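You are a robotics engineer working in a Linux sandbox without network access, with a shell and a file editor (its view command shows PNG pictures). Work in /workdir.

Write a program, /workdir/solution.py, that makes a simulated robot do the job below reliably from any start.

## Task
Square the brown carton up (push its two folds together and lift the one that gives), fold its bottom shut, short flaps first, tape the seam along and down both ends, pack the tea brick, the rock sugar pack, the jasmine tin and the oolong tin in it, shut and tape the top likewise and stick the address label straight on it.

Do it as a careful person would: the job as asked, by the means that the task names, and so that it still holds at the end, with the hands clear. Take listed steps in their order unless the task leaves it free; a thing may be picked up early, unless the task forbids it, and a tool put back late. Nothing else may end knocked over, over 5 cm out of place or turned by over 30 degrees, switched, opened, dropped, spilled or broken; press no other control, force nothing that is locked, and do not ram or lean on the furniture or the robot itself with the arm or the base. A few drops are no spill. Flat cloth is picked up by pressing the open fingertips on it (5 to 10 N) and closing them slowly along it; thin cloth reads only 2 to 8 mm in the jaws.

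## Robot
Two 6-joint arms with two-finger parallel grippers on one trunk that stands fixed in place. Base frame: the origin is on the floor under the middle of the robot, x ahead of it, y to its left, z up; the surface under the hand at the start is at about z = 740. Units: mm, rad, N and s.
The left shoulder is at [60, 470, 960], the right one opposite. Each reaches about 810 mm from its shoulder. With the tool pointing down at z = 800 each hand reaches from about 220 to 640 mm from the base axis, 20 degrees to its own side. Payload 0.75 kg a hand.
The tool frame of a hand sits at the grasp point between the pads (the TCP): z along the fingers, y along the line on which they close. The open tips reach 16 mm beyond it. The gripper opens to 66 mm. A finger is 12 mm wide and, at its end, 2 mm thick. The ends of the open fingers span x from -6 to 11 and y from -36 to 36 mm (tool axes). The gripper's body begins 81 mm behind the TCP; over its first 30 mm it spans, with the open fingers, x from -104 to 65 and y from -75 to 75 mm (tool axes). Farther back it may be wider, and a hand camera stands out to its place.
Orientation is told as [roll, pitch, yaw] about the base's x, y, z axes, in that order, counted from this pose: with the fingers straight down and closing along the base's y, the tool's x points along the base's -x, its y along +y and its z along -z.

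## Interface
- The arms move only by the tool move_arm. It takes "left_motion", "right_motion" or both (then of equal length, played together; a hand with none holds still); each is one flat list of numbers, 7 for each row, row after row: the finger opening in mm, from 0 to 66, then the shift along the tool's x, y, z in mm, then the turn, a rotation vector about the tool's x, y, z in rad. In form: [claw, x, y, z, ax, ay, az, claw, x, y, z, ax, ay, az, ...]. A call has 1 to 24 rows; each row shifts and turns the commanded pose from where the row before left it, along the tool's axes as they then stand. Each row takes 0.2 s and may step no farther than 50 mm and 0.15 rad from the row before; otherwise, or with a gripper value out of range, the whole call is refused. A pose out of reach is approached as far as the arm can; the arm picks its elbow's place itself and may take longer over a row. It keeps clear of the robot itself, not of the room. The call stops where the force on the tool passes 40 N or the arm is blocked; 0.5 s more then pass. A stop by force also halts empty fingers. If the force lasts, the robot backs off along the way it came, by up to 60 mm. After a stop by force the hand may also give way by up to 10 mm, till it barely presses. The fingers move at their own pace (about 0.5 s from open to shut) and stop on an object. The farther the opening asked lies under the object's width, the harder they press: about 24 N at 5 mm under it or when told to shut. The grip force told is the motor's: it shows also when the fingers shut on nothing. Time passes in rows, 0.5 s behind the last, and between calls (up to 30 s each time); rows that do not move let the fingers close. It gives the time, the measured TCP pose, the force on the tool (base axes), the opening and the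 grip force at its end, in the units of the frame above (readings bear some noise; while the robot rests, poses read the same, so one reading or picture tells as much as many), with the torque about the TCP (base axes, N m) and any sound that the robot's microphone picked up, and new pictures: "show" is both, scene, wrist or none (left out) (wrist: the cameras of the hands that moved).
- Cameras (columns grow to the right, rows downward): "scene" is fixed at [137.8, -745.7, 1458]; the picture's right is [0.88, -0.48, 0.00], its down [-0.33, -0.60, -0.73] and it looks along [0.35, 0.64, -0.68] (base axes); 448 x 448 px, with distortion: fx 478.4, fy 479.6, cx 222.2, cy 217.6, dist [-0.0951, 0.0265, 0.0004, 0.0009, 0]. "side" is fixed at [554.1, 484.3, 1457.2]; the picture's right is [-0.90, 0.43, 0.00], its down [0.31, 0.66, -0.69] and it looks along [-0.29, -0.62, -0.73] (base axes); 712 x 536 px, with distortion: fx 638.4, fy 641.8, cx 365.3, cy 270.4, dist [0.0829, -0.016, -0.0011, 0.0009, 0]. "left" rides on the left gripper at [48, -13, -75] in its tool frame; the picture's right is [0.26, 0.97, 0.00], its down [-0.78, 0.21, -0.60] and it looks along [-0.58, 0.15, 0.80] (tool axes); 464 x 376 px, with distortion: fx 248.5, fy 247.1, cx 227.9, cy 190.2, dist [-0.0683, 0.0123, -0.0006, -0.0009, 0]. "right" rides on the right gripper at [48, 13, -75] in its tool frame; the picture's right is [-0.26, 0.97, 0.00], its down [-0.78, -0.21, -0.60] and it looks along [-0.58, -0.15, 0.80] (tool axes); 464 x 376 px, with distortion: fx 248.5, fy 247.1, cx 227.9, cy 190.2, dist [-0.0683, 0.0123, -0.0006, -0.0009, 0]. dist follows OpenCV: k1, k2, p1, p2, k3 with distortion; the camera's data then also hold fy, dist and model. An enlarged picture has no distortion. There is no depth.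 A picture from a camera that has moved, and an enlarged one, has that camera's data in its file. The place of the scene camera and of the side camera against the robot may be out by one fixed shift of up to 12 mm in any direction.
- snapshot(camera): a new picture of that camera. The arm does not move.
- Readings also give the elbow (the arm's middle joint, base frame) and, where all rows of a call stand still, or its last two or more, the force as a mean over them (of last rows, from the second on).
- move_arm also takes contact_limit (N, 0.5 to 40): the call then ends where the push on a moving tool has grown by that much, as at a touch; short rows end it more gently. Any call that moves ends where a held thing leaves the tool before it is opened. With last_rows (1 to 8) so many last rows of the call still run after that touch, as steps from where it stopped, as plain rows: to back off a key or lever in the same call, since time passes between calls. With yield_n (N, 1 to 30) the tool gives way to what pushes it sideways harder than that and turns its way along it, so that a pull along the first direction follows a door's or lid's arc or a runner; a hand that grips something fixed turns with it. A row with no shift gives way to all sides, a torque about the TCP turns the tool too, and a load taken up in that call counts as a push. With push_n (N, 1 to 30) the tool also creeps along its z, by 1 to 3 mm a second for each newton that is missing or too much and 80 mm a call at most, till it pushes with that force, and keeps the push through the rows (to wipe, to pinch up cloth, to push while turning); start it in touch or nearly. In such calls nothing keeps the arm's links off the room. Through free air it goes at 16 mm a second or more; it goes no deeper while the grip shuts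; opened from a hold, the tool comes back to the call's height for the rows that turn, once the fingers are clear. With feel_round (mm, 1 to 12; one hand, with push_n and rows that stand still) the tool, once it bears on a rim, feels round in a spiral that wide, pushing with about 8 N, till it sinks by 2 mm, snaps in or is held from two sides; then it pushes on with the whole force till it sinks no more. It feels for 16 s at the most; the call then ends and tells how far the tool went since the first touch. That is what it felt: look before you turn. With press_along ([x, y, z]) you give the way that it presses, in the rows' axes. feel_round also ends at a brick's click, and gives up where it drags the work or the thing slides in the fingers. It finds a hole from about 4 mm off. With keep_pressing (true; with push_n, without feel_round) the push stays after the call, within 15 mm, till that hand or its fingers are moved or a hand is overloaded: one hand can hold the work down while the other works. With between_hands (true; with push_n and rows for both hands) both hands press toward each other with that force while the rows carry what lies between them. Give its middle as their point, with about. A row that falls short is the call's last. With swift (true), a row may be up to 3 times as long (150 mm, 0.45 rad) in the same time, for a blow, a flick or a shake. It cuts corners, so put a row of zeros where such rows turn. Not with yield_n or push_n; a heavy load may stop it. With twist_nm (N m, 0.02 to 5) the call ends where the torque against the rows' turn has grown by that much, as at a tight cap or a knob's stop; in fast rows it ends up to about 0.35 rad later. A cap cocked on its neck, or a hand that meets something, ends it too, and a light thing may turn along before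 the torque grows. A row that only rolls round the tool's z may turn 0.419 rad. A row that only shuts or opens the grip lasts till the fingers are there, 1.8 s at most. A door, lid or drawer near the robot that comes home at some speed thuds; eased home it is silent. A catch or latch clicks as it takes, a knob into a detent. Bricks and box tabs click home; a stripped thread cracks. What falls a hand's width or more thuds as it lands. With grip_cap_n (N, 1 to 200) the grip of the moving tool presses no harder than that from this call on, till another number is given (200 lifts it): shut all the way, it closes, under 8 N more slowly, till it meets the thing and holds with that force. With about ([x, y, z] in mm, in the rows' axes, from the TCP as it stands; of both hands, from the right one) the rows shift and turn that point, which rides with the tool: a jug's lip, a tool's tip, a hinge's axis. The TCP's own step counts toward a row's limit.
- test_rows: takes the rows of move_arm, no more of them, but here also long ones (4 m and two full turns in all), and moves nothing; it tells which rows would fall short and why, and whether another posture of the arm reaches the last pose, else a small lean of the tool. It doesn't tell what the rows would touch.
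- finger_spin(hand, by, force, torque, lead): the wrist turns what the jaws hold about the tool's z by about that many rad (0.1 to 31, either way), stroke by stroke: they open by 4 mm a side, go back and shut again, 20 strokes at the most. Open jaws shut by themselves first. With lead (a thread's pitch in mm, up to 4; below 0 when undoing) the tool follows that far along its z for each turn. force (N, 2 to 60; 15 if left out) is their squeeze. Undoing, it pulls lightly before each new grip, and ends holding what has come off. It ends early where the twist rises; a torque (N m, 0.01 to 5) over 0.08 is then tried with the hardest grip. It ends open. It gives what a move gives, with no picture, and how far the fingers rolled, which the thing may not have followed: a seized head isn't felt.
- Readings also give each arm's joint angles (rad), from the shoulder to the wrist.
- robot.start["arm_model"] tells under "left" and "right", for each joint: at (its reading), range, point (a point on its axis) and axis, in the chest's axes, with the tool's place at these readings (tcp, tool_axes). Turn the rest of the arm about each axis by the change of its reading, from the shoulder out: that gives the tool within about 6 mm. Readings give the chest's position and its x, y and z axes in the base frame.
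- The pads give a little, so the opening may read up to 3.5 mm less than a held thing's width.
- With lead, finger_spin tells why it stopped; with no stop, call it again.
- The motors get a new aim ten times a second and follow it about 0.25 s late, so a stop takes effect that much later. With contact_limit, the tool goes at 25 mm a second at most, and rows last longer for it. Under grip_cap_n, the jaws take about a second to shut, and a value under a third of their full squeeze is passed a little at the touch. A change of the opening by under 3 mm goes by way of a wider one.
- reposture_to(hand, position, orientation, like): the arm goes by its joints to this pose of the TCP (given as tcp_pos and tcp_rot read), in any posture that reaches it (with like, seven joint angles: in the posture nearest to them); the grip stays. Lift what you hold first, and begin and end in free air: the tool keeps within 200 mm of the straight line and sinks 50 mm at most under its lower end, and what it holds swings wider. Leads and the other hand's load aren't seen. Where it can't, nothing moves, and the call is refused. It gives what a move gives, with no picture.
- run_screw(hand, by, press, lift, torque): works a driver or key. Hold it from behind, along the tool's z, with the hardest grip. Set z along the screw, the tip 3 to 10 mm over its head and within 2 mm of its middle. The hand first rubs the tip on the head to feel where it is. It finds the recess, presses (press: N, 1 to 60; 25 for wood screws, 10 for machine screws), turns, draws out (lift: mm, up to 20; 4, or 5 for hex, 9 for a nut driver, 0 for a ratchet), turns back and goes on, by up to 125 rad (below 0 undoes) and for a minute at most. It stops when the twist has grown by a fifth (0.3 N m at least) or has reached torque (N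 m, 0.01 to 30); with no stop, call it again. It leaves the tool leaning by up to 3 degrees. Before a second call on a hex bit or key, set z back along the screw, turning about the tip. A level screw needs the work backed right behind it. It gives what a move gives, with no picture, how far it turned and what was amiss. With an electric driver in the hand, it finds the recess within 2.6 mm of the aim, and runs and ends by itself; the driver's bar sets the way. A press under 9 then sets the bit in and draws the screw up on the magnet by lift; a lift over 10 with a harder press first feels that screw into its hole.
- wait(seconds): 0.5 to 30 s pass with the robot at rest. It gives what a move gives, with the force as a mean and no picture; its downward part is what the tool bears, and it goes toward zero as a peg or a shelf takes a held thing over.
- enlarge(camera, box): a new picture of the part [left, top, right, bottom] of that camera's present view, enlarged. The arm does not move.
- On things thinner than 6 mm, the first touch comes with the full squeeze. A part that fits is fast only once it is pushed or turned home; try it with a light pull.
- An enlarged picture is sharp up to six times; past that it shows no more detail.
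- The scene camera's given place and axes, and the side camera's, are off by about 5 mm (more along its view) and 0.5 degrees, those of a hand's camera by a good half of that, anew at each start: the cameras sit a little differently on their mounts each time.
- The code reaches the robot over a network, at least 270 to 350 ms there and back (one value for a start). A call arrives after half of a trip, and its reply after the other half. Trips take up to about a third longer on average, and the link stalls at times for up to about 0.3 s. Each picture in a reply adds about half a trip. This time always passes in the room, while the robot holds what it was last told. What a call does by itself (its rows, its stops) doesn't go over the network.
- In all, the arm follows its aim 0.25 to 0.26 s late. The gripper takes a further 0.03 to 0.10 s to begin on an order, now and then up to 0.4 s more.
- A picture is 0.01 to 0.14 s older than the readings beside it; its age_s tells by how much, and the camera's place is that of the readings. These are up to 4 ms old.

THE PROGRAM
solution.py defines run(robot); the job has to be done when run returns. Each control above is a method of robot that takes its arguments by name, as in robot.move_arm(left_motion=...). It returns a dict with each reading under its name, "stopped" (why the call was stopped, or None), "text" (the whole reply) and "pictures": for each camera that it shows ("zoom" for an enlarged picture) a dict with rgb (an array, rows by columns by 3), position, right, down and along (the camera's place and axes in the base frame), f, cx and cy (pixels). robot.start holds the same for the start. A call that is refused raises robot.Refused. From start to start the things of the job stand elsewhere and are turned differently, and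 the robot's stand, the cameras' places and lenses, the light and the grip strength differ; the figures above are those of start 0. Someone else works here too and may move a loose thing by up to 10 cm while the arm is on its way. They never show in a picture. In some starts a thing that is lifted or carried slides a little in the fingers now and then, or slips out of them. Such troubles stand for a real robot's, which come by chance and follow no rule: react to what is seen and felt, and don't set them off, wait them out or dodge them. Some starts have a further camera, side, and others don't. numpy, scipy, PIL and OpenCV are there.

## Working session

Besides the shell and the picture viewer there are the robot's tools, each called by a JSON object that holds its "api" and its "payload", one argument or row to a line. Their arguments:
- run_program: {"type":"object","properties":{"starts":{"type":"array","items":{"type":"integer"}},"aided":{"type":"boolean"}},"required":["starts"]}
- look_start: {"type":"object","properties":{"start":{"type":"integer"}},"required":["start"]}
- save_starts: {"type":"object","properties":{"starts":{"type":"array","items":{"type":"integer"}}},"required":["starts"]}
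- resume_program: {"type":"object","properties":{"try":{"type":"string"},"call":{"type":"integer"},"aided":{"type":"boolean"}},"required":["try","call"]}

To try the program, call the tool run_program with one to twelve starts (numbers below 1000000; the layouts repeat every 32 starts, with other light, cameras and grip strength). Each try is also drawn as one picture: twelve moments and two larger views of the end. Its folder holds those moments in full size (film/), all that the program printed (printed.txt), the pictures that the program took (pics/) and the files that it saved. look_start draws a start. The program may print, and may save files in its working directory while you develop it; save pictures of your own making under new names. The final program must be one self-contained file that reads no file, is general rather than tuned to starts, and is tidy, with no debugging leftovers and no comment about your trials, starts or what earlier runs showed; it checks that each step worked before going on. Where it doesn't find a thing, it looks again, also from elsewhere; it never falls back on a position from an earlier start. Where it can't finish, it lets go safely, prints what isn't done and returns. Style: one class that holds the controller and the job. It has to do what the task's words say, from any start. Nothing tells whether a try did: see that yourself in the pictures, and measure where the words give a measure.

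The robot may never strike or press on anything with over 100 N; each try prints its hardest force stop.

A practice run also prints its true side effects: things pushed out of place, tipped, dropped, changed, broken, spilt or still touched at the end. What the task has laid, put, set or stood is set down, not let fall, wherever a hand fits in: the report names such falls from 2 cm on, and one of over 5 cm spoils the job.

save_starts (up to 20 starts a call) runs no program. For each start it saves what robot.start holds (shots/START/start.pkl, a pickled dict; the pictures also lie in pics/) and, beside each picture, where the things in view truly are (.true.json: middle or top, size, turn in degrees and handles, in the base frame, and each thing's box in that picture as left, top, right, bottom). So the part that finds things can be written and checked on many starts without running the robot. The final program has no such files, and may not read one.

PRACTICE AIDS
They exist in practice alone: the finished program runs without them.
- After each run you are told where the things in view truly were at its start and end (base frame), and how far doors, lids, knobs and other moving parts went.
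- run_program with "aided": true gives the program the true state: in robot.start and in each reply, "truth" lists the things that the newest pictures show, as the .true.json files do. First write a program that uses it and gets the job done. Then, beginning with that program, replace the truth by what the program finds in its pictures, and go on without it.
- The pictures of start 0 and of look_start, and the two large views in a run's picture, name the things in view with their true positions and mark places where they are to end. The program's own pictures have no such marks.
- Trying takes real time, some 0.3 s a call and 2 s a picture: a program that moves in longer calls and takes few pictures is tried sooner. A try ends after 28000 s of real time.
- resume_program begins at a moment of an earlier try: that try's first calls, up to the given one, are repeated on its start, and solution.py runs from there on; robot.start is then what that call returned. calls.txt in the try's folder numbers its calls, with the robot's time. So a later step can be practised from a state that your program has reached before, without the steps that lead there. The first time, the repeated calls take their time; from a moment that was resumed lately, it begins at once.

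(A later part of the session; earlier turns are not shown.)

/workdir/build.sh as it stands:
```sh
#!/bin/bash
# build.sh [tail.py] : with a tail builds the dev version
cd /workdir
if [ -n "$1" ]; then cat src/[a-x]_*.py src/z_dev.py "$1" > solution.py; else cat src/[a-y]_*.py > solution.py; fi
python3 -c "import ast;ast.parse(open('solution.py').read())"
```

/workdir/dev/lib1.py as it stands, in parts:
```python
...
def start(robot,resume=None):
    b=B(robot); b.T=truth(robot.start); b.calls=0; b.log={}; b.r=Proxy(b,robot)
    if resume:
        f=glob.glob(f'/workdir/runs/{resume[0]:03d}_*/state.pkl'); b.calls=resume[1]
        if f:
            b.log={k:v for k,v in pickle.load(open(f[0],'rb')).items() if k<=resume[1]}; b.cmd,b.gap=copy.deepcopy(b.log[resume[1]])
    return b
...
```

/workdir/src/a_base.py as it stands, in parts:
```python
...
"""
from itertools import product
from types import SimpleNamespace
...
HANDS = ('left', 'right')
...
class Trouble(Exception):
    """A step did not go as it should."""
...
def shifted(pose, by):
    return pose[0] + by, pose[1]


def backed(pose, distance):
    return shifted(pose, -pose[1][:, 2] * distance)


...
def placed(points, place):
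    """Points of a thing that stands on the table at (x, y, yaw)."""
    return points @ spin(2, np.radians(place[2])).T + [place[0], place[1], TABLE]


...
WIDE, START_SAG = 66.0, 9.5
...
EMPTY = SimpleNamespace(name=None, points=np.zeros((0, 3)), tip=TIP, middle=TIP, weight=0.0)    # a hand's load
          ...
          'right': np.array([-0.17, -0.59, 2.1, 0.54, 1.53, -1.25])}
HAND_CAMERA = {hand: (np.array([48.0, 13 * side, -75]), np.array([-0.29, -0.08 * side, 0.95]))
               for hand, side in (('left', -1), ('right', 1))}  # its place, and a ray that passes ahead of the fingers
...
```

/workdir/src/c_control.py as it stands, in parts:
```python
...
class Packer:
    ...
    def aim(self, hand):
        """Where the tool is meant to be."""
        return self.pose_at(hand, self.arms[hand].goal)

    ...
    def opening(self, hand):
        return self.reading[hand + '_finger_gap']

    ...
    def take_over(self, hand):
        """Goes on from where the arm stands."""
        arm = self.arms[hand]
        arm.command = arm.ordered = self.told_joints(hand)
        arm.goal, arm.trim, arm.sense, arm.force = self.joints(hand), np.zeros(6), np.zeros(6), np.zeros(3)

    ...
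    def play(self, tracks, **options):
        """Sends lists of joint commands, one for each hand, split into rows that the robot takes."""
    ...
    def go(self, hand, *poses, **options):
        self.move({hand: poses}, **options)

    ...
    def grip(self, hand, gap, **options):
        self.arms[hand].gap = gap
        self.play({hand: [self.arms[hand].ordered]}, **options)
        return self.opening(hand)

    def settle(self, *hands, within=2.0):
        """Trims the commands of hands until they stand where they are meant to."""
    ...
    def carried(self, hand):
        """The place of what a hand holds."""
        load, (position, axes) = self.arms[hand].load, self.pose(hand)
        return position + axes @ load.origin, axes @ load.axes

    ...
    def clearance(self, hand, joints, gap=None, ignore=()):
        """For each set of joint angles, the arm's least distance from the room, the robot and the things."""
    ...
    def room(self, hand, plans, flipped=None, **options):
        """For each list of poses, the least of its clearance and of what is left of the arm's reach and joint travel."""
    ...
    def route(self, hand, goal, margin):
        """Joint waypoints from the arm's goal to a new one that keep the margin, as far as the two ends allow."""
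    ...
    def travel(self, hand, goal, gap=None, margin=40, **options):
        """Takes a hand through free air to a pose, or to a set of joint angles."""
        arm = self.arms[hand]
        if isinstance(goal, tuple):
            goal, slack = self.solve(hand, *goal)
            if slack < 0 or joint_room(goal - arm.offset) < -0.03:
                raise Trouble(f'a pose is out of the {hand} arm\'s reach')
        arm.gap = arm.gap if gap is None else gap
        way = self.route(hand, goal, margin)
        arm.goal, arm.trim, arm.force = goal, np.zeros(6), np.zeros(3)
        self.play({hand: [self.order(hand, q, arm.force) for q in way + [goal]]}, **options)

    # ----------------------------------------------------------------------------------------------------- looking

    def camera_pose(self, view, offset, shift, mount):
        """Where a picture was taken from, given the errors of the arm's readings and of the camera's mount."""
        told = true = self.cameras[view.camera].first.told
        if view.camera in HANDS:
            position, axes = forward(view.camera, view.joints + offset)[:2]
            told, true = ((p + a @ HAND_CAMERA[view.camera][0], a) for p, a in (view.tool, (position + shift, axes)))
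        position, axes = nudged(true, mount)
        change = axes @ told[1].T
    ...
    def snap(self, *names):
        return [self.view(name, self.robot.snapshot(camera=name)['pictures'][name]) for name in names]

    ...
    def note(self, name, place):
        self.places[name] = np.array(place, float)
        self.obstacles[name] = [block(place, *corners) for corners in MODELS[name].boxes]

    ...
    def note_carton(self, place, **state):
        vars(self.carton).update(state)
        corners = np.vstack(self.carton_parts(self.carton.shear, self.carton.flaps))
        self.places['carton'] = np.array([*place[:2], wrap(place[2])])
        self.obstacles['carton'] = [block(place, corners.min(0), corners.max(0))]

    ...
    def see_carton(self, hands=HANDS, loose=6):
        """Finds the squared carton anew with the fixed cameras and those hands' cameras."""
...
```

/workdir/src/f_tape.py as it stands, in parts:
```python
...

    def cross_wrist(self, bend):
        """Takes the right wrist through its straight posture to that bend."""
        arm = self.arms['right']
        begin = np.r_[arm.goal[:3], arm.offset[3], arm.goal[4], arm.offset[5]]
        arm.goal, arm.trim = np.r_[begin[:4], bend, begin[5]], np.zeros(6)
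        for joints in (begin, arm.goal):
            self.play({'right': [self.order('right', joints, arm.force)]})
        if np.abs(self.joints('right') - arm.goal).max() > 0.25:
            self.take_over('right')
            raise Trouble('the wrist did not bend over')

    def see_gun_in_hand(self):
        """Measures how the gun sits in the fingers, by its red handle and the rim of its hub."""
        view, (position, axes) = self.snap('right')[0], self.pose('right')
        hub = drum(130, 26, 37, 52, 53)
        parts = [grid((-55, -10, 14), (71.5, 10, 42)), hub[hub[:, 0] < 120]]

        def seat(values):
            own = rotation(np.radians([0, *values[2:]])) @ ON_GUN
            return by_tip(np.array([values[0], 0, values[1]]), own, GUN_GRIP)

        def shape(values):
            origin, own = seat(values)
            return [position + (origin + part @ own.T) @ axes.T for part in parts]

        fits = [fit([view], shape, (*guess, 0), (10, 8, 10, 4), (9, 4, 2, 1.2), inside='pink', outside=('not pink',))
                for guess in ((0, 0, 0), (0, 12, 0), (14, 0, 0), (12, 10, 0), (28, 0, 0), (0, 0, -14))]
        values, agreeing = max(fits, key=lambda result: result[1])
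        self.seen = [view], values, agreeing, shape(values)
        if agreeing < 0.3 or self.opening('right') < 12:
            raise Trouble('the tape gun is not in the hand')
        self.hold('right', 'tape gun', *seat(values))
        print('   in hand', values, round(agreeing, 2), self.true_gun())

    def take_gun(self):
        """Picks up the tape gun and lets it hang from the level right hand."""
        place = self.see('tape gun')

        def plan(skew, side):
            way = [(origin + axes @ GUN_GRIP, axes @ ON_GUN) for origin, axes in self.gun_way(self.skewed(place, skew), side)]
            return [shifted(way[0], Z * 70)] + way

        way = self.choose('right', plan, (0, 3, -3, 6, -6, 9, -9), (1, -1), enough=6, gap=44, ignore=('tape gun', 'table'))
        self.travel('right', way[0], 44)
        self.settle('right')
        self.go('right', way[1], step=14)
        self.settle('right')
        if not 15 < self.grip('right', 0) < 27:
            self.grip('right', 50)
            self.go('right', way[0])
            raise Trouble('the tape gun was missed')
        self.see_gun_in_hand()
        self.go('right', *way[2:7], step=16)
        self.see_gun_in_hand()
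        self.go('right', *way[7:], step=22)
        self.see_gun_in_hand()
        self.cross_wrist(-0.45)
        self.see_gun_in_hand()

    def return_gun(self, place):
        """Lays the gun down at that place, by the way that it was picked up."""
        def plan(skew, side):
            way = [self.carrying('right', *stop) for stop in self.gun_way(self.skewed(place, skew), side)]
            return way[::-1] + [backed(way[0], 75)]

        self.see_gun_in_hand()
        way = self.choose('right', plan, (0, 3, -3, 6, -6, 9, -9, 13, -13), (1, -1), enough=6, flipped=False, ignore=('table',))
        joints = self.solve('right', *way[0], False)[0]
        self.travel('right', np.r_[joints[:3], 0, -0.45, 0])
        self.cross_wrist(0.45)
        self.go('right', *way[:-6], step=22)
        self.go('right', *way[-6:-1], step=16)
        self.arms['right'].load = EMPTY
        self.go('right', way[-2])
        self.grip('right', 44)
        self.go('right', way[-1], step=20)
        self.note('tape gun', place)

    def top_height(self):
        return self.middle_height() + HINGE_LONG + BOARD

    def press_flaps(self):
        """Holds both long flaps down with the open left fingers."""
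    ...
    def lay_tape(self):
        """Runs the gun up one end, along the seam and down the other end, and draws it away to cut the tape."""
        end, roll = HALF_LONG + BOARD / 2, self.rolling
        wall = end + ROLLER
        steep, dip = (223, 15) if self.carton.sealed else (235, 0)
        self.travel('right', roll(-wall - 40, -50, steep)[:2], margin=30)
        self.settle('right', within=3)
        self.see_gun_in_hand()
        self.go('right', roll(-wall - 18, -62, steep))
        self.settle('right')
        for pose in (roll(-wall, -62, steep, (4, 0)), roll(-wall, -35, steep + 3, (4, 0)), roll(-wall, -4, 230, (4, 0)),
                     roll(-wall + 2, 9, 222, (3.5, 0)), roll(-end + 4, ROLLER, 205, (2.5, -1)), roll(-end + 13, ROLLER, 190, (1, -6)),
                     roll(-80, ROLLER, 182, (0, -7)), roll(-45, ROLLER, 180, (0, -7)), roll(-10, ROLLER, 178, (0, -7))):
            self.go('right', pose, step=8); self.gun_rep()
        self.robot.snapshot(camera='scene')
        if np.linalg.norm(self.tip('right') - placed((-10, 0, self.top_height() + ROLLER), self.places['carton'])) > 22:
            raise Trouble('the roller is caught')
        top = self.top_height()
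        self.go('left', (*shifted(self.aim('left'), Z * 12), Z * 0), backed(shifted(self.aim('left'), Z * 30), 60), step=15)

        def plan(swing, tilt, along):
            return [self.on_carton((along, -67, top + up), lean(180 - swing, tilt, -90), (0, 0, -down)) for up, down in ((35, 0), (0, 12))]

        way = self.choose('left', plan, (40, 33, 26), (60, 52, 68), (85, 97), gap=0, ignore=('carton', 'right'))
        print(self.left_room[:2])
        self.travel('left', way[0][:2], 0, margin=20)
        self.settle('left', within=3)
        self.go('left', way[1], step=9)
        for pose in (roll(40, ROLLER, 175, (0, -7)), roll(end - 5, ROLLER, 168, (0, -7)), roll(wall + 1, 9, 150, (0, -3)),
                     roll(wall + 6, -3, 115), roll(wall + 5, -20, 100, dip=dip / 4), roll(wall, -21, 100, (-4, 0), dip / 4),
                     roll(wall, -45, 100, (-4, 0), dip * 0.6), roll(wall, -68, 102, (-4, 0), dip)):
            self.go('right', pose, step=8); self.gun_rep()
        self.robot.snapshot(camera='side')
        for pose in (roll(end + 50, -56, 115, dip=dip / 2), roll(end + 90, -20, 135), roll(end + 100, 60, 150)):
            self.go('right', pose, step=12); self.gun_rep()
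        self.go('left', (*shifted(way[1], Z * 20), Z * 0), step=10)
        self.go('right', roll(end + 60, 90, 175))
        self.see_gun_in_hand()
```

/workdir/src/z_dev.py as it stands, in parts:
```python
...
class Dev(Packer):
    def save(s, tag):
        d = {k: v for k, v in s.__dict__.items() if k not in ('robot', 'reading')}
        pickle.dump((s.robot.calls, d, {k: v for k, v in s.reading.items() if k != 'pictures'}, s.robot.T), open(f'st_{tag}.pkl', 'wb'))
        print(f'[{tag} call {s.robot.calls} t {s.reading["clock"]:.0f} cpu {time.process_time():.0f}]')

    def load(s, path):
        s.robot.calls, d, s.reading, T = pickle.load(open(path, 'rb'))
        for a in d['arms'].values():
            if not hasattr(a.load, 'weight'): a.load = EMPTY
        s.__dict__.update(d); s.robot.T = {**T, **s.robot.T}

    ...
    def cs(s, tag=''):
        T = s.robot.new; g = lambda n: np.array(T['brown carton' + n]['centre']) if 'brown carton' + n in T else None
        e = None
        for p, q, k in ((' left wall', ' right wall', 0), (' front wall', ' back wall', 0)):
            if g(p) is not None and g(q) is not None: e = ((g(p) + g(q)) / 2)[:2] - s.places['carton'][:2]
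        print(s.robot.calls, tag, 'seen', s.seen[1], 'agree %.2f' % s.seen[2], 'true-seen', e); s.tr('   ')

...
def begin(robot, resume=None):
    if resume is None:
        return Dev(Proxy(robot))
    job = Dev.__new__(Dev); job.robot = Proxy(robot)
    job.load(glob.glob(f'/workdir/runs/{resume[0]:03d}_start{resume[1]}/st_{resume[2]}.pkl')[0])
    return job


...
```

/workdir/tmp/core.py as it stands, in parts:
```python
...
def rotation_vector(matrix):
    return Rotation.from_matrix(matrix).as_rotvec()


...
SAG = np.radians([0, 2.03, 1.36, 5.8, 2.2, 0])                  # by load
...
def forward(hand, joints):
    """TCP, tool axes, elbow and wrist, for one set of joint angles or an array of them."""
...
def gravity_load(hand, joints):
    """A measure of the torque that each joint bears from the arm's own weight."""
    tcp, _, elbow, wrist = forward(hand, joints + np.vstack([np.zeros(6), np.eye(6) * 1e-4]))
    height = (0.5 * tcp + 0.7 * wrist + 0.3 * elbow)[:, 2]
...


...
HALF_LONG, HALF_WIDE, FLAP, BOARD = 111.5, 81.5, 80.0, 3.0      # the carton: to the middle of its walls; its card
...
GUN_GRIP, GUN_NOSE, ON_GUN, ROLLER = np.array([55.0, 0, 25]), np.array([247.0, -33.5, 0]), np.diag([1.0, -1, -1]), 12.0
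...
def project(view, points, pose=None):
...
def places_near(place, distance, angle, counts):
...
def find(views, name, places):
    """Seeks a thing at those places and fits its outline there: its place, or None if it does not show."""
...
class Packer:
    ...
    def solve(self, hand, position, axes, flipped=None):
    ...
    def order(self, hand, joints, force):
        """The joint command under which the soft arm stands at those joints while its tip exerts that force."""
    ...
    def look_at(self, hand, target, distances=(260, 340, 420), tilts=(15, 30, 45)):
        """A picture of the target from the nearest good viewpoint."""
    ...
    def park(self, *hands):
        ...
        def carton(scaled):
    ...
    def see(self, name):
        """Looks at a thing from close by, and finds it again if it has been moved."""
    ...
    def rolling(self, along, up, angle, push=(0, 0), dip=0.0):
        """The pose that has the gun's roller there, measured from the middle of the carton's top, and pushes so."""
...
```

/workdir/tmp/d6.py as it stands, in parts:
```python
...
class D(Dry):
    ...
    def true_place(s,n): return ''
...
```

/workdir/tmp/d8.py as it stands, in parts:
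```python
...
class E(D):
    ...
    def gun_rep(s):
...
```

```bash
cd /workdir; cat > tmp/run.py <<'EOF'

@guarded
def run(robot):
    j = begin(robot, (91, 20, 'pressed2'))
    arm = j.arms['right']
    for args in ((-165, -40, 232), (-165, -50, 223), (-143, -44, 232), (-125, -44, 235), (-165, -20, 232), (-165, 20, 232)):
        p = j.rolling(*args); q = j.solve('right', p[0], p[1])[0]
        c = j.order('right', q, np.zeros(3)); c = c + SAG * gravity_load('right', c)
        P, A = forward('right', np.linspace(arm.command, c, 10))[:2]
        rows = [[0, *((P[k + 1] - P[k]) @ A[k]), *rotation_vector(A[k].T @ A[k + 1])] for k in range(9)]
        print(args, c.round(2).tolist(), P[-1], j.robot.test_rows(right_motion=np.ravel(rows).tolist())['text'][:330])
    print(robot.start.get('arm_model', {}).get('right'))
EOF
./build.sh tmp/run.py; python3 -c "
import pickle;s=pickle.load(open('shots/20/start.pkl','rb'));print(s['arm_model']['right'])"
```

```text
{'at': [0.66741, 0.29618, 0.0, 1.46817, -0.00035, 1.39679, 0.66288], 'range': [[-3.05433, 3.05433], [-1.81514, 1.22173], [0.0, 0.0], [0.03491, 3.10669], [-3.05433, 3.05433], [-1.8326, 2.19911], [-3.05433, 3.05433]], 'point': [[60.0, -470.0, -48.1], [60.0, -470.0, 0.0], [60.0, -470.0, 0.0], [173.5, -380.5, 269.6], [327.6, -259.1, 231.1], [404.7, -198.3, 211.9], [403.1, -199.6, 107.1]], 'axis': [[0.0, 0.0, 1.0], [-0.619, 0.7854, 0.0], [0.0, 0.0, 0.0], [-0.619, 0.7854, 0.0], [0.7707, 0.6075, -0.1923], [-0.6191, 0.7853, -0.0003], [-0.0152, -0.0124, -0.9998]], 'slides': [False, False, False, False, False, False, False], 'tcp': [401.8, -200.8, 12.2], 'tool_axes': [[-0.9999, -0.0037, 0.0144], [-0.0039, 0.9999, -0.0123], [-0.0144, -0.0124, -0.9998]]}
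```

{"api": "resume_program", "payload": {
  "try": "091_start20",
  "call": 578
}}

```text
start 20: the program ran to its end; ended at 1093 s after 6 calls; force stops 0; side effects: parcel back top is still touched; parcel front top is still touched; picture: runs/093_start20/film.png
truly, at the start (base frame, mm): tea brick middle [459.0, 28.0, 753.0], turned 38.0 degrees; brown carton inside top [494.0, -162.0, 823.0], turned -119.0 degrees; rock sugar pack middle [338.0, 165.0, 758.0], turned -128.0 degrees; jasmine tin middle [342.0, -2.0, 760.0], turned -118.0 degrees; oolong tin middle [432.0, 221.0, 760.0], turned 81.0 degrees; address label middle [606.0, 90.0, 815.0], turned -127.0 degrees; brown carton back bottom flap middle [376.0, -279.0, 751.0], turned to 0.0 degrees (shut 90.0, open 0.0); brown carton front bottom flap middle [453.0, -140.0, 742.0], turned to 0.0 degrees (shut 90.0, open 0.0); brown carton left bottom flap middle [471.0, -115.0, 748.0], turned to 0.0 degrees (shut 90.0, open 0.0); brown carton right bottom flap middle [364.0, -308.0, 745.0], turned to -0.0 degrees (shut 90.0, open 0.0); brown carton back wall middle [456.0, -324.0, 751.0], turned to 178.0 degrees (shut 90.0, open 0.0); brown carton left wall middle [548.0, -157.0, 748.0], turned to 2.0 degrees (shut 90.0, open 0.0); brown carton right wall middle [441.0, -350.0, 745.0], turned to 2.0 degrees (shut 90.0, open 0.0); brown carton back top flap middle [535.0, -368.0, 751.0], turned to 0.0 degrees (shut 90.0, open 0.0); brown carton front top flap middle [613.0, -228.0, 742.0], turned to 0.0 degrees (shut 90.0, open 0.0); brown carton left top flap middle [624.0, -200.0, 748.0], turned to 0.0 degrees (shut 90.0, open 0.0)
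truly, at the end (base frame, mm): brown carton middle [484.0, -182.0, 792.0], turned -70.0 degrees; rock sugar pack middle [396.0, -257.0, 765.0], turned 68.0 degrees; jasmine tin middle [457.0, -261.0, 767.0], turned -100.0 degrees; address label middle [606.0, 90.0, 815.0], turned -127.0 degrees; brown carton left top flap middle [383.0, -144.0, 839.0], turned to 90.0 degrees (shut 90.0, open 0.0); brown carton left wall middle [369.0, -105.0, 792.0], turned to 89.6 degrees (shut 90.0, open 0.0); brown carton front top flap middle [446.0, -196.0, 843.0], turned to 90.3 degrees (shut 90.0, open 0.0); brown carton back top flap middle [369.0, -225.0, 843.0], turned to 90.3 degrees (shut 90.0, open 0.0); brown carton back wall middle [330.0, -239.0, 792.0], turned to 90.4 degrees (shut 90.0, open 0.0); brown carton right top flap middle [431.0, -278.0, 839.0], turned to 90.0 degrees (shut 90.0, open 0.0); brown carton right bottom flap middle [431.0, -278.0, 745.0], turned to 89.7 degrees (shut 90.0, open 0.0); brown carton right wall middle [445.0, -316.0, 792.0], turned to 89.6 degrees (shut 90.0, open 0.0); red tape gun middle [390.0, -587.0, 769.0], turned 3.0 degrees; label feeder middle [633.0, 70.0, 777.0], turned -127.0 degrees; carton leaflet middle [804.0, -269.0, 873.0], turned -87.0 degrees
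truly, parts that move: brown carton back bottom flap turns from 90 (shut) to 0 (open) degrees: 0 at the start, 0 to 0 on the way, 0 at the end; brown carton front bottom flap turns from 90 (shut) to 0 (open) degrees: 0 at the start, 0 to 0 on the way, 0 at the end; brown carton left bottom flap turns from 90 (shut) to 0 (open) degrees: 0 at the start, 0 to 0 on the way, 0 at the end; brown carton right bottom flap turns from 90 (shut) to 0 (open) degrees: -0 at the start, -0 to 89.7 on the way, 89.7 at the end; brown carton back wall turns from 90 (shut) to 0 (open) degrees: 178 at the start, 90.4 to 178 on the way, 90.4 at the end; brown carton left wall turns from 90 (shut) to 0 (open) degrees: 2 at the start, 2 to 89.6 on the way, 89.6 at the end; brown carton right wall turns from 90 (shut) to 0 (open) degrees: 2 at the start, 2 to 89.6 on the way, 89.6 at the end; brown carton back top flap turns from 90 (shut) to 0 (open) degrees: 0 at the start, 0 to 90.3 on the way, 90.3 at the end
(-165, -40, 232) [-0.43, 0.55, 2.23, -0.77, -1.31, 1.15] [ 537.1 -541.4  906.6] right hand would fall short: row 7, 8, 9 (row 7: joint 2, 5, 6 at its end (1 is at the shoulder); short by 34.0 mm and 0.14 rad; no clear posture reaches the last pose from here)
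(-165, -50, 223) [-0.39, 0.48, 2.28, -0.73, -1.28, 0.99] [ 531.9 -526.4  921.2] right hand would fall short: row 7, 8, 9 (row 7: joint 2, 5 at its end (1 is at the shoulder); short by 36.0 mm and 0.14 rad; no clear posture reaches the last pose from here)
(-143, -44, 232) [-0.38, 0.55, 2.28, -0.71, -1.33, 1.1] [ 530.  -520.3  901.4] right hand would fall short: row 6, 7, 8, 9 (row 6: joint 2, 5 at its end (1 is at the shoulder); short by 12.0 mm and 0.035 rad; no clear posture reaches the last pose from here)
(-125, -44, 235) [-0.34, 0.57, 2.3, -0.66, -1.36, 1.11] [ 525.7 -507.1  891.7] right hand would fall short: row 6, 7, 8, 9 (row 6: joint 2, 5 at its end (1 is at the shoulder); short by 28.0 mm and 0.087 rad; no clear posture reaches the last pose from here)
(-165, -20, 232) [-0.43, 0.48, 2.24, -0.78, -1.27, 1.19] [ 536.8 -541.2  927.5] right hand would fall short: row 7, 8, 9 (row 7: joint 2, 5, 6 at its end (1 is at the shoulder); short by 20.0 mm and 0.07 rad; no clear posture reaches the last pose from here; it does with the tool turned by [0.0, -0.297, 0.419] rad about the base axes)
(-165, 20, 232) [-0.43, 0.34, 2.25, -0.81, -1.19, 1.29] [ 536.  -540.7  969.4] right hand would fall short: row 8, 9 (row 8: joint 2, 5, 6 at its end (1 is at the shoulder); short by 25.0 mm and 0.105 rad; no clear posture reaches the last pose from here; it does with the tool turned by [0.0, -0.297, 0.436] rad about the base axes)
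{'at': [0.66741, 0.29618, 0.0, 1.46817, -0.00035, 1.39679, 0.66288], 'range': [[-3.05433, 3.05433], [-1.81514, 1.22173], [0.0, 0.0], [0.03491, 3.10669], [-3.05433, 3.05433], [-1.8326, 2.19911], [-3.05433, 3.05433]], 'point': [[60.0, -470.0, -48.1], [60.0, -470.0, 0.0], [60.0, -470.0, 0.0], [173.5, -380.5, 269.6], [327.6, -259.1, 231.1], [404.7, -198.3, 211.9], [403.1, -199.6, 107.1]], 'axis': [[0.0, 0.0, 1.0], [-0.619, 0.7854, 0.0], [0.0, 0.0, 0.0], [-0.619, 0.7854, 0.0], [0.7707, 0.6075, -0.1923], [-0.6191, 0.7853, -0.0003], [-0.0152, -0.0124, -0.9998]], 'slides': [False, False, False, False, False, False, False], 'tcp': [401.8, -200.8, 12.2], 'tool_axes': [[-0.9999, -0.0037, 0.0144], [-0.0039, 0.9999, -0.0123], [-0.0144, -0.0124, -0.9998]]}
```

```bash
cd /workdir; sed -n '552,582p' runs/091_start20/calls.txt | paste - <(sed -n '552,582p' runs/092_start20/calls.txt); ls runs/092_start20/film runs/093_start20/film
```

```text
552 1049.8 s wait	552 1049.8 s wait
553 1052.3 s move_arm	553 1052.3 s move_arm
554 1054.9 s move_arm	554 1054.9 s move_arm
555 1059.0 s move_arm	555 1059.0 s move_arm
556 1059.4 s snapshot	556 1059.4 s snapshot
557 1059.9 s snapshot	557 1059.9 s snapshot
558 1064.3 s move_arm	558 1064.3 s move_arm
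559 1065.3 s move_arm	559 1065.3 s move_arm
560 1067.1 s move_arm	560 1067.1 s move_arm
561 1068.8 s move_arm	561 1068.8 s move_arm
562 1069.1 s snapshot	562 1069.1 s snapshot
563 1072.9 s move_arm	563 1073.1 s move_arm
564 1073.2 s snapshot	564 1073.4 s snapshot
565 1078.7 s move_arm	565 1074.8 s move_arm
566 1079.0 s snapshot	566 1075.1 s snapshot
567 1080.4 s move_arm	567 1076.6 s move_arm
568 1082.7 s move_arm	568 1078.2 s move_arm
569 1083.0 s snapshot	569 1078.5 s snapshot
570 1083.7 s snapshot	570 1079.2 s snapshot
571 1084.2 s snapshot	571 1079.7 s snapshot
572 1084.6 s snapshot	572 1080.1 s snapshot
573 1088.6 s move_arm	573 1084.0 s move_arm
574 1089.6 s move_arm	574 1085.0 s move_arm
575 1090.6 s move_arm	575 1086.0 s move_arm
576 1091.6 s move_arm	576 1087.0 s move_arm
577 1092.6 s move_arm	577 1088.1 s move_arm
578 1095.4 s move_arm	578 1090.9 s move_arm
579 1098.8 s move_arm	579 1093.5 s move_arm
580 1099.8 s move_arm	
581 1100.1 s snapshot	
582 1101.5 s move_arm	
runs/092_start20/film:
00_1039s.png
01_1039s.png
02_1039s.png
03_1039s.png
04_1039s.png
05_1039s.png
06_1094s.png
07_1094s.png
08_1094s.png
09_1094s.png
10_1094s.png
11_1094s.png

runs/093_start20/film:
00_1088s.png
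01_1088s.png
02_1088s.png
03_1088s.png
04_1088s.png
05_1088s.png
06_1093s.png
07_1093s.png
08_1093s.png
09_1093s.png
10_1093s.png
11_1093s.png
```

View /workdir/runs/092_start20/film.png

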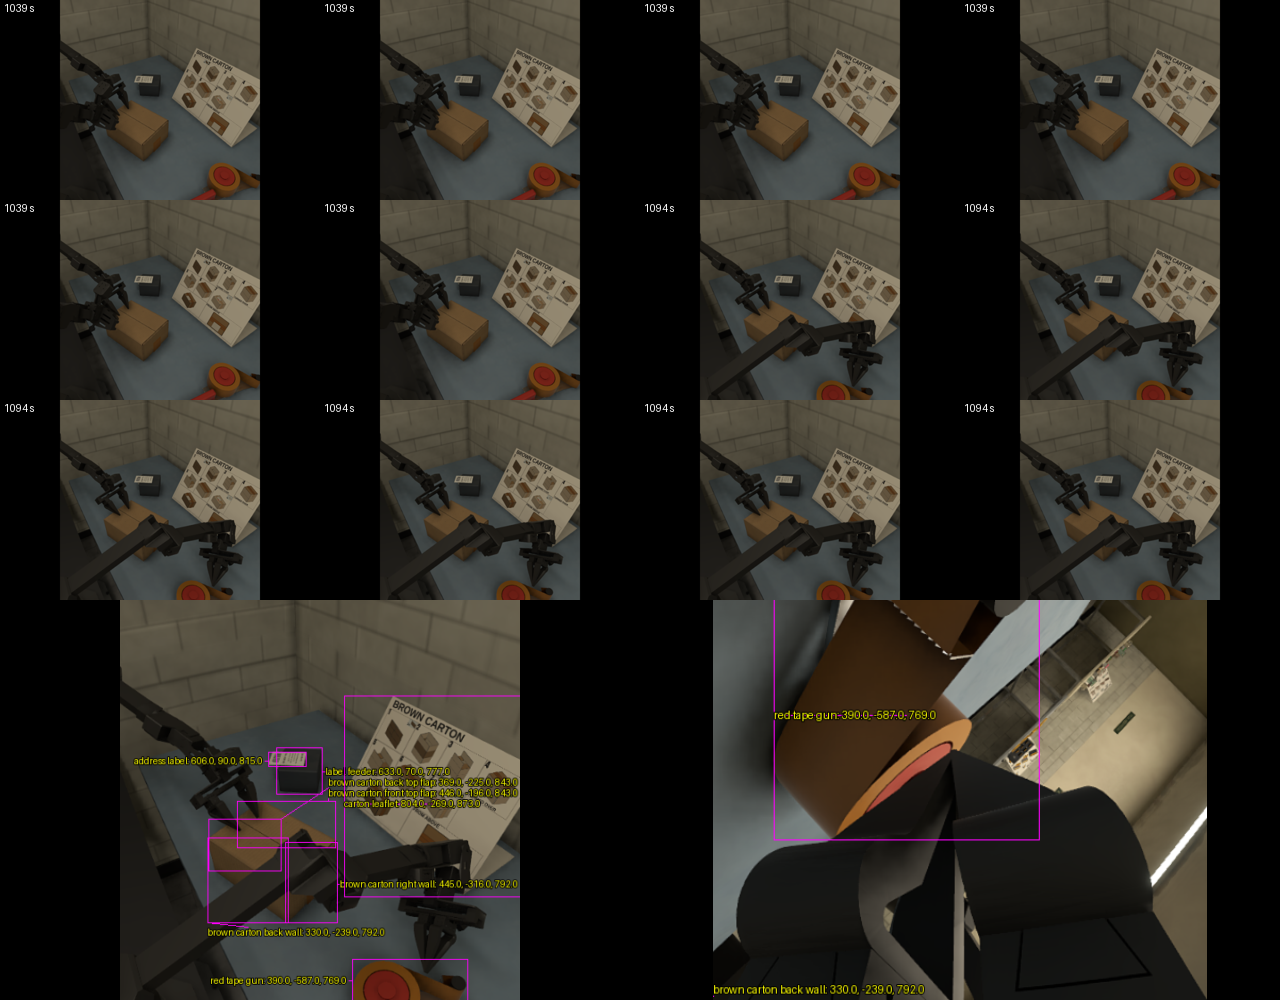

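```bash
cd /workdir
python3 - <<'EOF'
import re
p='src/c_control.py'; s=open(p).read()
s=s.replace('''        arm.gap = arm.gap if gap is None else gap
        way = self.route(hand, goal, margin)
''','''        arm.gap = arm.gap if gap is None else gap
        if goal[4] * arm.goal[4] < 0:
            self.travel(hand, CROSSING * np.r_[1, 1, 1, 1, np.sign(arm.goal[4]), 1])
            self.cross_wrist(hand)
        way = self.route(hand, goal, margin)
''')
s=s.replace('''    # ----------------------------------------------------------------------------------------------------- looking
''','''    def cross_wrist(self, hand):
        """Takes a wrist through its straight posture and bends it the other way."""
        arm = self.arms[hand]
        begin = np.r_[arm.goal[:3], arm.offset[3], arm.goal[4], arm.offset[5]]
        arm.goal, arm.trim = np.r_[begin[:4], -np.sign(begin[4]) * CROSSING[4], begin[5]], np.zeros(6)
        for joints in (begin, arm.goal):
            self.play({hand: [self.order(hand, joints, arm.force)]})
        if np.abs(self.joints(hand) - arm.goal).max() > 0.25:
            self.take_over(hand)
            raise Trouble('the wrist did not bend over')

    def back_off(self, hand):
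        """Draws a hand away from whatever it touches. It keeps hold of a thing that it carries."""
        arm = self.arms[hand]
        self.take_over(hand)
        if arm.load.name and self.opening(hand) < 12:
            self.note(arm.load.name, np.r_[self.carried(hand)[0][:2], 0])
            arm.load = EMPTY
        if not arm.load.name and self.opening(hand) > 1 and self.reading[hand + '_grasp_force'] > 3:
            self.grip(hand, min(self.opening(hand) + 20, WIDE))
        if self.clearance(hand, arm.goal[None])[0] < 25:
            ways = [[shifted(backed(self.aim(hand), back * t), Z * up * t) for t in (0.3, 0.6, 1)]
                    for back, up in ((70, 0), (60, 30), (30, 60), (0, 70), (35, 10), (0, 30))]
            self.go(hand, *ways[np.argmax(self.room(hand, ways) - np.arange(len(ways)))], step=15)

    def attempt(self, step, *arguments, tries=4):
        """Does a step; if it goes wrong, the hands back off and it is begun again."""
        for left in range(tries)[::-1]:
            try:
                return step(*arguments)
            except Trouble as trouble:
                if not left:
                    raise
                print(f'Once more, as {trouble}.')
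            for hand in HANDS:
                with suppress(Trouble):
                    self.back_off(hand)

    # ----------------------------------------------------------------------------------------------------- looking
''')
open(p,'w').write(s)
p='src/a_base.py'; s=open(p).read()
s=s.replace("from itertools import product","from contextlib import suppress\nfrom itertools import product")
s=s.replace("HAND_CAMERA = {","CROSSING = np.array([-0.3, 0.3, 1.6, 0, 0.45, 0])               # a posture in which the wrist can bend over\nHAND_CAMERA = {",1)
open(p,'w').write(s)
p='src/f_tape.py'; s=open(p).read()
a=s.index("    def cross_wrist"); b=s.index("    def see_gun_in_hand")
s=s[:a]+s[b:]
s=s.replace("self.cross_wrist(-0.45)","self.cross_wrist('right')").replace("self.cross_wrist(0.45)","self.cross_wrist('right')")
s=s.replace("if agreeing < 0.3 or self.opening('right') < 12","if agreeing < 0.6 or self.opening('right') < 12")
s=s.replace('''        self.settle('right')
        self.go('right', way[1], step=14)
''','''        self.settle('right')
        seen = find(self.snap('right', *self.fixed), 'tape gun', places_near(place, 112, 45, (15, 15, 7)))
        print('   last look', place, seen, self.true_place('red tape gun'))
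        if seen is None or np.linalg.norm(placed(GUN_GRIP, seen) - placed(GUN_GRIP, place)) > 9:
            raise Trouble('the tape gun has been moved')
        self.go('right', way[1], step=14)
''')
open(p,'w').write(s)
EOF
cat > tmp/run.py <<'EOF'

def zoom(j, cam, p, half=45):
    v = j.snap(cam)[0]; c = project(v, p)
    j.robot.enlarge(camera=cam, box=[int(c[0]-half), int(c[1]-half), int(c[0]+half), int(c[1]+half)])

@guarded
def run(robot):
    j = begin(robot, (90, 20, 'topshut'))
    j.go('left', (*shifted(j.aim('left'), Z * 15), Z * 0), shifted(j.aim('left'), Z * 80), step=15)
    j.note_carton(j.places['carton'], flaps=[88, 88, 52, 52])
    j.attempt(j.take_gun)
    j.see_carton(('left',)); j.cs()
    j.press_flaps()
    j.save('pressed2')
    end, roll = HALF_LONG + BOARD / 2, j.rolling
    wall = end + ROLLER
    j.travel('right', roll(-wall - 40, -40, 232)[:2], margin=30)
    j.settle('right', within=3)
    j.see_gun_in_hand()
    j.go('right', roll(-wall - 18, -44, 232))
    j.settle('right')
    for pose in (roll(-wall, -44, 232, (4, 0)), roll(-wall, -34, 235, (4, 0)), roll(-wall, -24, 235, (4, 0)), roll(-wall, -14, 235, (4, 0)), roll(-wall, -4, 230, (4, 0)),
                 roll(-wall + 2, 9, 222, (3.5, 0)), roll(-end + 4, ROLLER, 205, (2.5, -1)), roll(-end + 13, ROLLER, 190, (1, -6)),
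                 roll(-80, ROLLER, 182, (0, -7)), roll(-45, ROLLER, 180, (0, -7)), roll(-10, ROLLER, 178, (0, -7))):
        j.go('right', pose, step=8); j.gun_rep()
    zoom(j, 'scene', placed((-113, 0, 70), j.places['carton']), 60)
EOF
./build.sh tmp/run.py
```

```text
(no output)
```

{"api": "resume_program", "payload": {
  "try": "090_start20",
  "call": 552,
  "aided": true
}}

```text
start 20: the program ran to its end; ended at 1123 s after 45 calls; force stops 0; side effects: parcel back top is still touched; parcel front top is still touched; parcel gun is still touched; picture: runs/094_start20/film.png
truly, at the start (base frame, mm): tea brick middle [459.0, 28.0, 753.0], turned 38.0 degrees; brown carton inside top [494.0, -162.0, 823.0], turned -119.0 degrees; rock sugar pack middle [338.0, 165.0, 758.0], turned -128.0 degrees; jasmine tin middle [342.0, -2.0, 760.0], turned -118.0 degrees; oolong tin middle [432.0, 221.0, 760.0], turned 81.0 degrees; address label middle [606.0, 90.0, 815.0], turned -127.0 degrees; brown carton back bottom flap middle [376.0, -279.0, 751.0], turned to 0.0 degrees (shut 90.0, open 0.0); brown carton front bottom flap middle [453.0, -140.0, 742.0], turned to 0.0 degrees (shut 90.0, open 0.0); brown carton left bottom flap middle [471.0, -115.0, 748.0], turned to 0.0 degrees (shut 90.0, open 0.0); brown carton right bottom flap middle [364.0, -308.0, 745.0], turned to -0.0 degrees (shut 90.0, open 0.0); brown carton back wall middle [456.0, -324.0, 751.0], turned to 178.0 degrees (shut 90.0, open 0.0); brown carton left wall middle [548.0, -157.0, 748.0], turned to 2.0 degrees (shut 90.0, open 0.0); brown carton right wall middle [441.0, -350.0, 745.0], turned to 2.0 degrees (shut 90.0, open 0.0); brown carton back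 top flap middle [535.0, -368.0, 751.0], turned to 0.0 degrees (shut 90.0, open 0.0); brown carton front top flap middle [613.0, -228.0, 742.0], turned to 0.0 degrees (shut 90.0, open 0.0); brown carton left top flap middle [624.0, -200.0, 748.0], turned to 0.0 degrees (shut 90.0, open 0.0)
truly, at the end (base frame, mm): brown carton middle [484.0, -182.0, 792.0], turned -70.0 degrees; rock sugar pack middle [396.0, -257.0, 765.0], turned 68.0 degrees; jasmine tin middle [457.0, -261.0, 767.0], turned -100.0 degrees; address label middle [606.0, 90.0, 815.0], turned -127.0 degrees; brown carton left top flap middle [383.0, -144.0, 839.0], turned to 90.0 degrees (shut 90.0, open 0.0); red tape gun middle [428.0, -266.0, 1000.0], turned -104.0 degrees; brown carton left wall middle [369.0, -105.0, 792.0], turned to 89.6 degrees (shut 90.0, open 0.0); brown carton back top flap middle [369.0, -225.0, 843.0], turned to 90.3 degrees (shut 90.0, open 0.0); brown carton front top flap middle [446.0, -196.0, 843.0], turned to 90.3 degrees (shut 90.0, open 0.0); brown carton back wall middle [330.0, -239.0, 792.0], turned to 90.4 degrees (shut 90.0, open 0.0); brown carton right top flap middle [431.0, -278.0, 839.0], turned to 90.0 degrees (shut 90.0, open 0.0); brown carton right bottom flap middle [431.0, -278.0, 745.0], turned to 89.7 degrees (shut 90.0, open 0.0); brown carton right wall middle [445.0, -316.0, 792.0], turned to 89.6 degrees (shut 90.0, open 0.0); label feeder middle [633.0, 70.0, 777.0], turned -127.0 degrees; carton leaflet middle [804.0, -269.0, 873.0], turned -87.0 degrees
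truly, parts that move: brown carton back bottom flap turns from 90 (shut) to 0 (open) degrees: 0 at the start, 0 to 0 on the way, 0 at the end; brown carton front bottom flap turns from 90 (shut) to 0 (open) degrees: 0 at the start, 0 to 0 on the way, 0 at the end; brown carton left bottom flap turns from 90 (shut) to 0 (open) degrees: 0 at the start, 0 to 0 on the way, 0 at the end; brown carton right bottom flap turns from 90 (shut) to 0 (open) degrees: -0 at the start, -0 to 89.7 on the way, 89.7 at the end; brown carton back wall turns from 90 (shut) to 0 (open) degrees: 178 at the start, 90.4 to 178 on the way, 90.4 at the end; brown carton left wall turns from 90 (shut) to 0 (open) degrees: 2 at the start, 2 to 89.6 on the way, 89.6 at the end; brown carton right wall turns from 90 (shut) to 0 (open) degrees: 2 at the start, 2 to 89.6 on the way, 89.6 at the end; brown carton back top flap turns from 90 (shut) to 0 (open) degrees: 0 at the start, 0 to 90.3 on the way, 90.3 at the end
   last look [ 424.5 -587.8  353. ] [ 423.4 -589.5  352.7] (array([ 525., -584.,  769.]), -7.0, 0)
   in hand [ 1.4 -1.8  0.4  0.6] 0.86 ('true-held handle', array([5.3, 1.5, 0.6]), 'centre', array([5.3, 1.6, 0.2]), 'tilt', 0, 0)
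   in hand [ 1.4 -1.3 -2.5 -0.5] 0.85 ('true-held handle', array([6.7, 1.3, 1.2]), 'centre', array([6.1, 0.2, 0.9]), 'tilt', 48, 47)
   in hand [ 4.7 -2.6 -4.9  0.8] 0.93 ('true-held handle', array([5. , 2.5, 1.9]), 'centre', array([ 8.5,  0.4, -1.5]), 'tilt', 53, 50)
   in hand [ 4.5 -2.1 -4.6  0.7] 0.85 ('true-held handle', array([3.4, 3.9, 0.5]), 'centre', array([9.3, 0.5, 2.5]), 'tilt', 106, 101)
575  seen [ 403.2 -209.8  109.8   -0.4   88.    89.    52.1   53.1] agree 0.72 true-seen None
        off(a,y,yaw) -2 -4 0 z 792 tilt 90 BB=90 BT=52 FB=90 FT=52 LB=90 LT=88 LW=90 RB=90 RT=88
[pressed2 call 579 t 1094 cpu 3]
   in hand [ 3.7 -2.2 -7.6  0.1] 0.93 ('true-held handle', array([4.9, 1. , 0.3]), 'centre', array([ 6.4,  1.4, -0.4]), 'tilt', 93, 92)
585 aim [-125.   -0.  -44.] at [-126.   -2.  -40.] F [-7. -2. -9.] handle err [-0. -5.  0.] phi 232 ['heard: rip'] box -2 -4 0
586 aim [-125.   -0.  -34.] at [-124.   -3.  -29.] F [-3.  2. -3.] handle err [ 0. -6.  2.] phi 233 ['heard: rip'] box -2 -4 0
587 aim [-125.    0.  -24.] at [-124.   -2.  -22.] F [ -6.  -2. -10.] handle err [ 1. -6.  1.] phi 234  box -2 -4 0
588 aim [-125.   -0.  -14.] at [-123.   -1.  -13.] F [-5. -2. -9.] handle err [-0. -6.  2.] phi 233  box -2 -4 0
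589 aim [-125.    0.   -4.] at [-123.   -2.   -1.] F [-7. -2. -8.] handle err [ 1. -6.  1.] phi 229 ['heard: rip'] box -2 -4 0
590 aim [-123.   -0.    9.] at [-112.   -1.   14.] F [-4. -3. -7.] handle err [ 1. -6.  1.] phi 222  box -2 -4 0
591 aim [-109.    0.   12.] at [-98.   1.  13.] F [-4. -3. -6.] handle err [-0. -7. -0.] phi 206  box -2 -4 0
592 aim [-100.    0.   12.] at [-98.   1.  11.] F [-2. -3.  1.] handle err [-1. -7. -1.] phi 190 ['heard: rip'] box -2 -4 0
593 aim [-80.  -0.  12.] at [-84.   1.  11.] F [-2.  1.  4.] handle err [-2. -7. -0.] phi 182 ['heard: rip'] box -2 -4 0
594 aim [-45.   0.  12.] at [-51.  -1.  10.] F [-2.  2.  2.] handle err [-2. -8. -0.] phi 180 ['heard: rip'] box -2 -4 0
595 aim [-10.  -0.  12.] at [-16.  -2.  11.] F [-4.  3.  3.] handle err [-1. -7. -1.] phi 178 ['heard: rip'] box -2 -4 0
```

```bash
cd /workdir; ls runs/094_start20/pics | tail -3
```

```text
666_scene.png
667_zoom.json
667_zoom.png
```

View /workdir/runs/094_start20/pics/667_zoom.png

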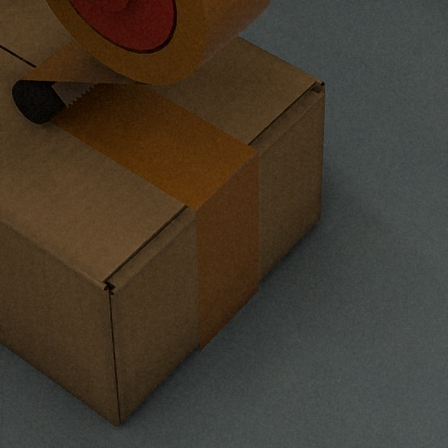

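```bash
cd /workdir
python3 - <<'EOF'
p='src/f_tape.py'; s=open(p).read()
s=s.replace("steep, dip = (223, 15) if self.carton.sealed else (235, 0)","dip = 12 * self.carton.sealed")
s=s.replace("roll(-wall - 40, -50, steep)","roll(-wall - 40, -40, 232)").replace("roll(-wall - 18, -62, steep)","roll(-wall - 18, -48, 232)")
s=s.replace("roll(-wall, -62, steep, (4, 0)), roll(-wall, -35, steep + 3, (4, 0))","roll(-wall, -48, 232, (4, 0)), roll(-wall, -30, 235, (4, 0))")
s=s.replace("roll(wall, -45, 100, (-4, 0), dip * 0.6), roll(wall, -68, 102, (-4, 0), dip)","roll(wall, -40, 100, (-4, 0), dip * 0.6), roll(wall, -56, 102, (-4, 0), dip)")
s=s.replace("roll(end + 50, -56, 115, dip=dip / 2)","roll(end + 50, -46, 115, dip=dip / 2)")
s=s.replace("        self.robot.snapshot(camera='scene')\n","").replace("        self.robot.snapshot(camera='side')\n","")
open(p,'w').write(s)
EOF
cat >> src/z_dev.py <<'EOF'


def zoom(j, cam, p, half=45):
    v = j.snap(cam)[0]; c = project(v, p).clip(half, v.size - half - 1)
    j.robot.enlarge(camera=cam, box=[int(c[0]-half), int(c[1]-half), int(c[0]+half), int(c[1]+half)])
EOF
cat > tmp/run.py <<'EOF'

@guarded
def run(robot):
    j = begin(robot, (90, 20, 'topshut'))
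    j.go('left', (*shifted(j.aim('left'), Z * 15), Z * 0), shifted(j.aim('left'), Z * 80), step=15)
    j.note_carton(j.places['carton'], flaps=[88, 88, 52, 52])
    j.attempt(j.take_gun)
    j.see_carton(('left',)); j.cs()
    j.press_flaps()
    j.lay_tape()
    j.return_gun(j.gun_home)
    j.see_carton(); j.cs()
    V = []
    for hand, side in (('right', -1), ('left', 1)):
        V.append(j.look_at(hand, placed((side * 105, 0, j.top_height() - 10), j.places['carton']), tilts=(45, 55)))
        j.park(hand)
    j.see('label')
    V.append(j.look_at('left', placed((0, 0, 70), j.places['label']), distances=(170, 200), tilts=(50, 60, 70)))
    j.park()
    pickle.dump(V, open('views.pkl', 'wb'))
    print(j.places['label'], j.robot.T['address label'], j.robot.T['label feeder'])
    j.save('taped2')
EOF
./build.sh tmp/run.py
```

```text
(no output)
```

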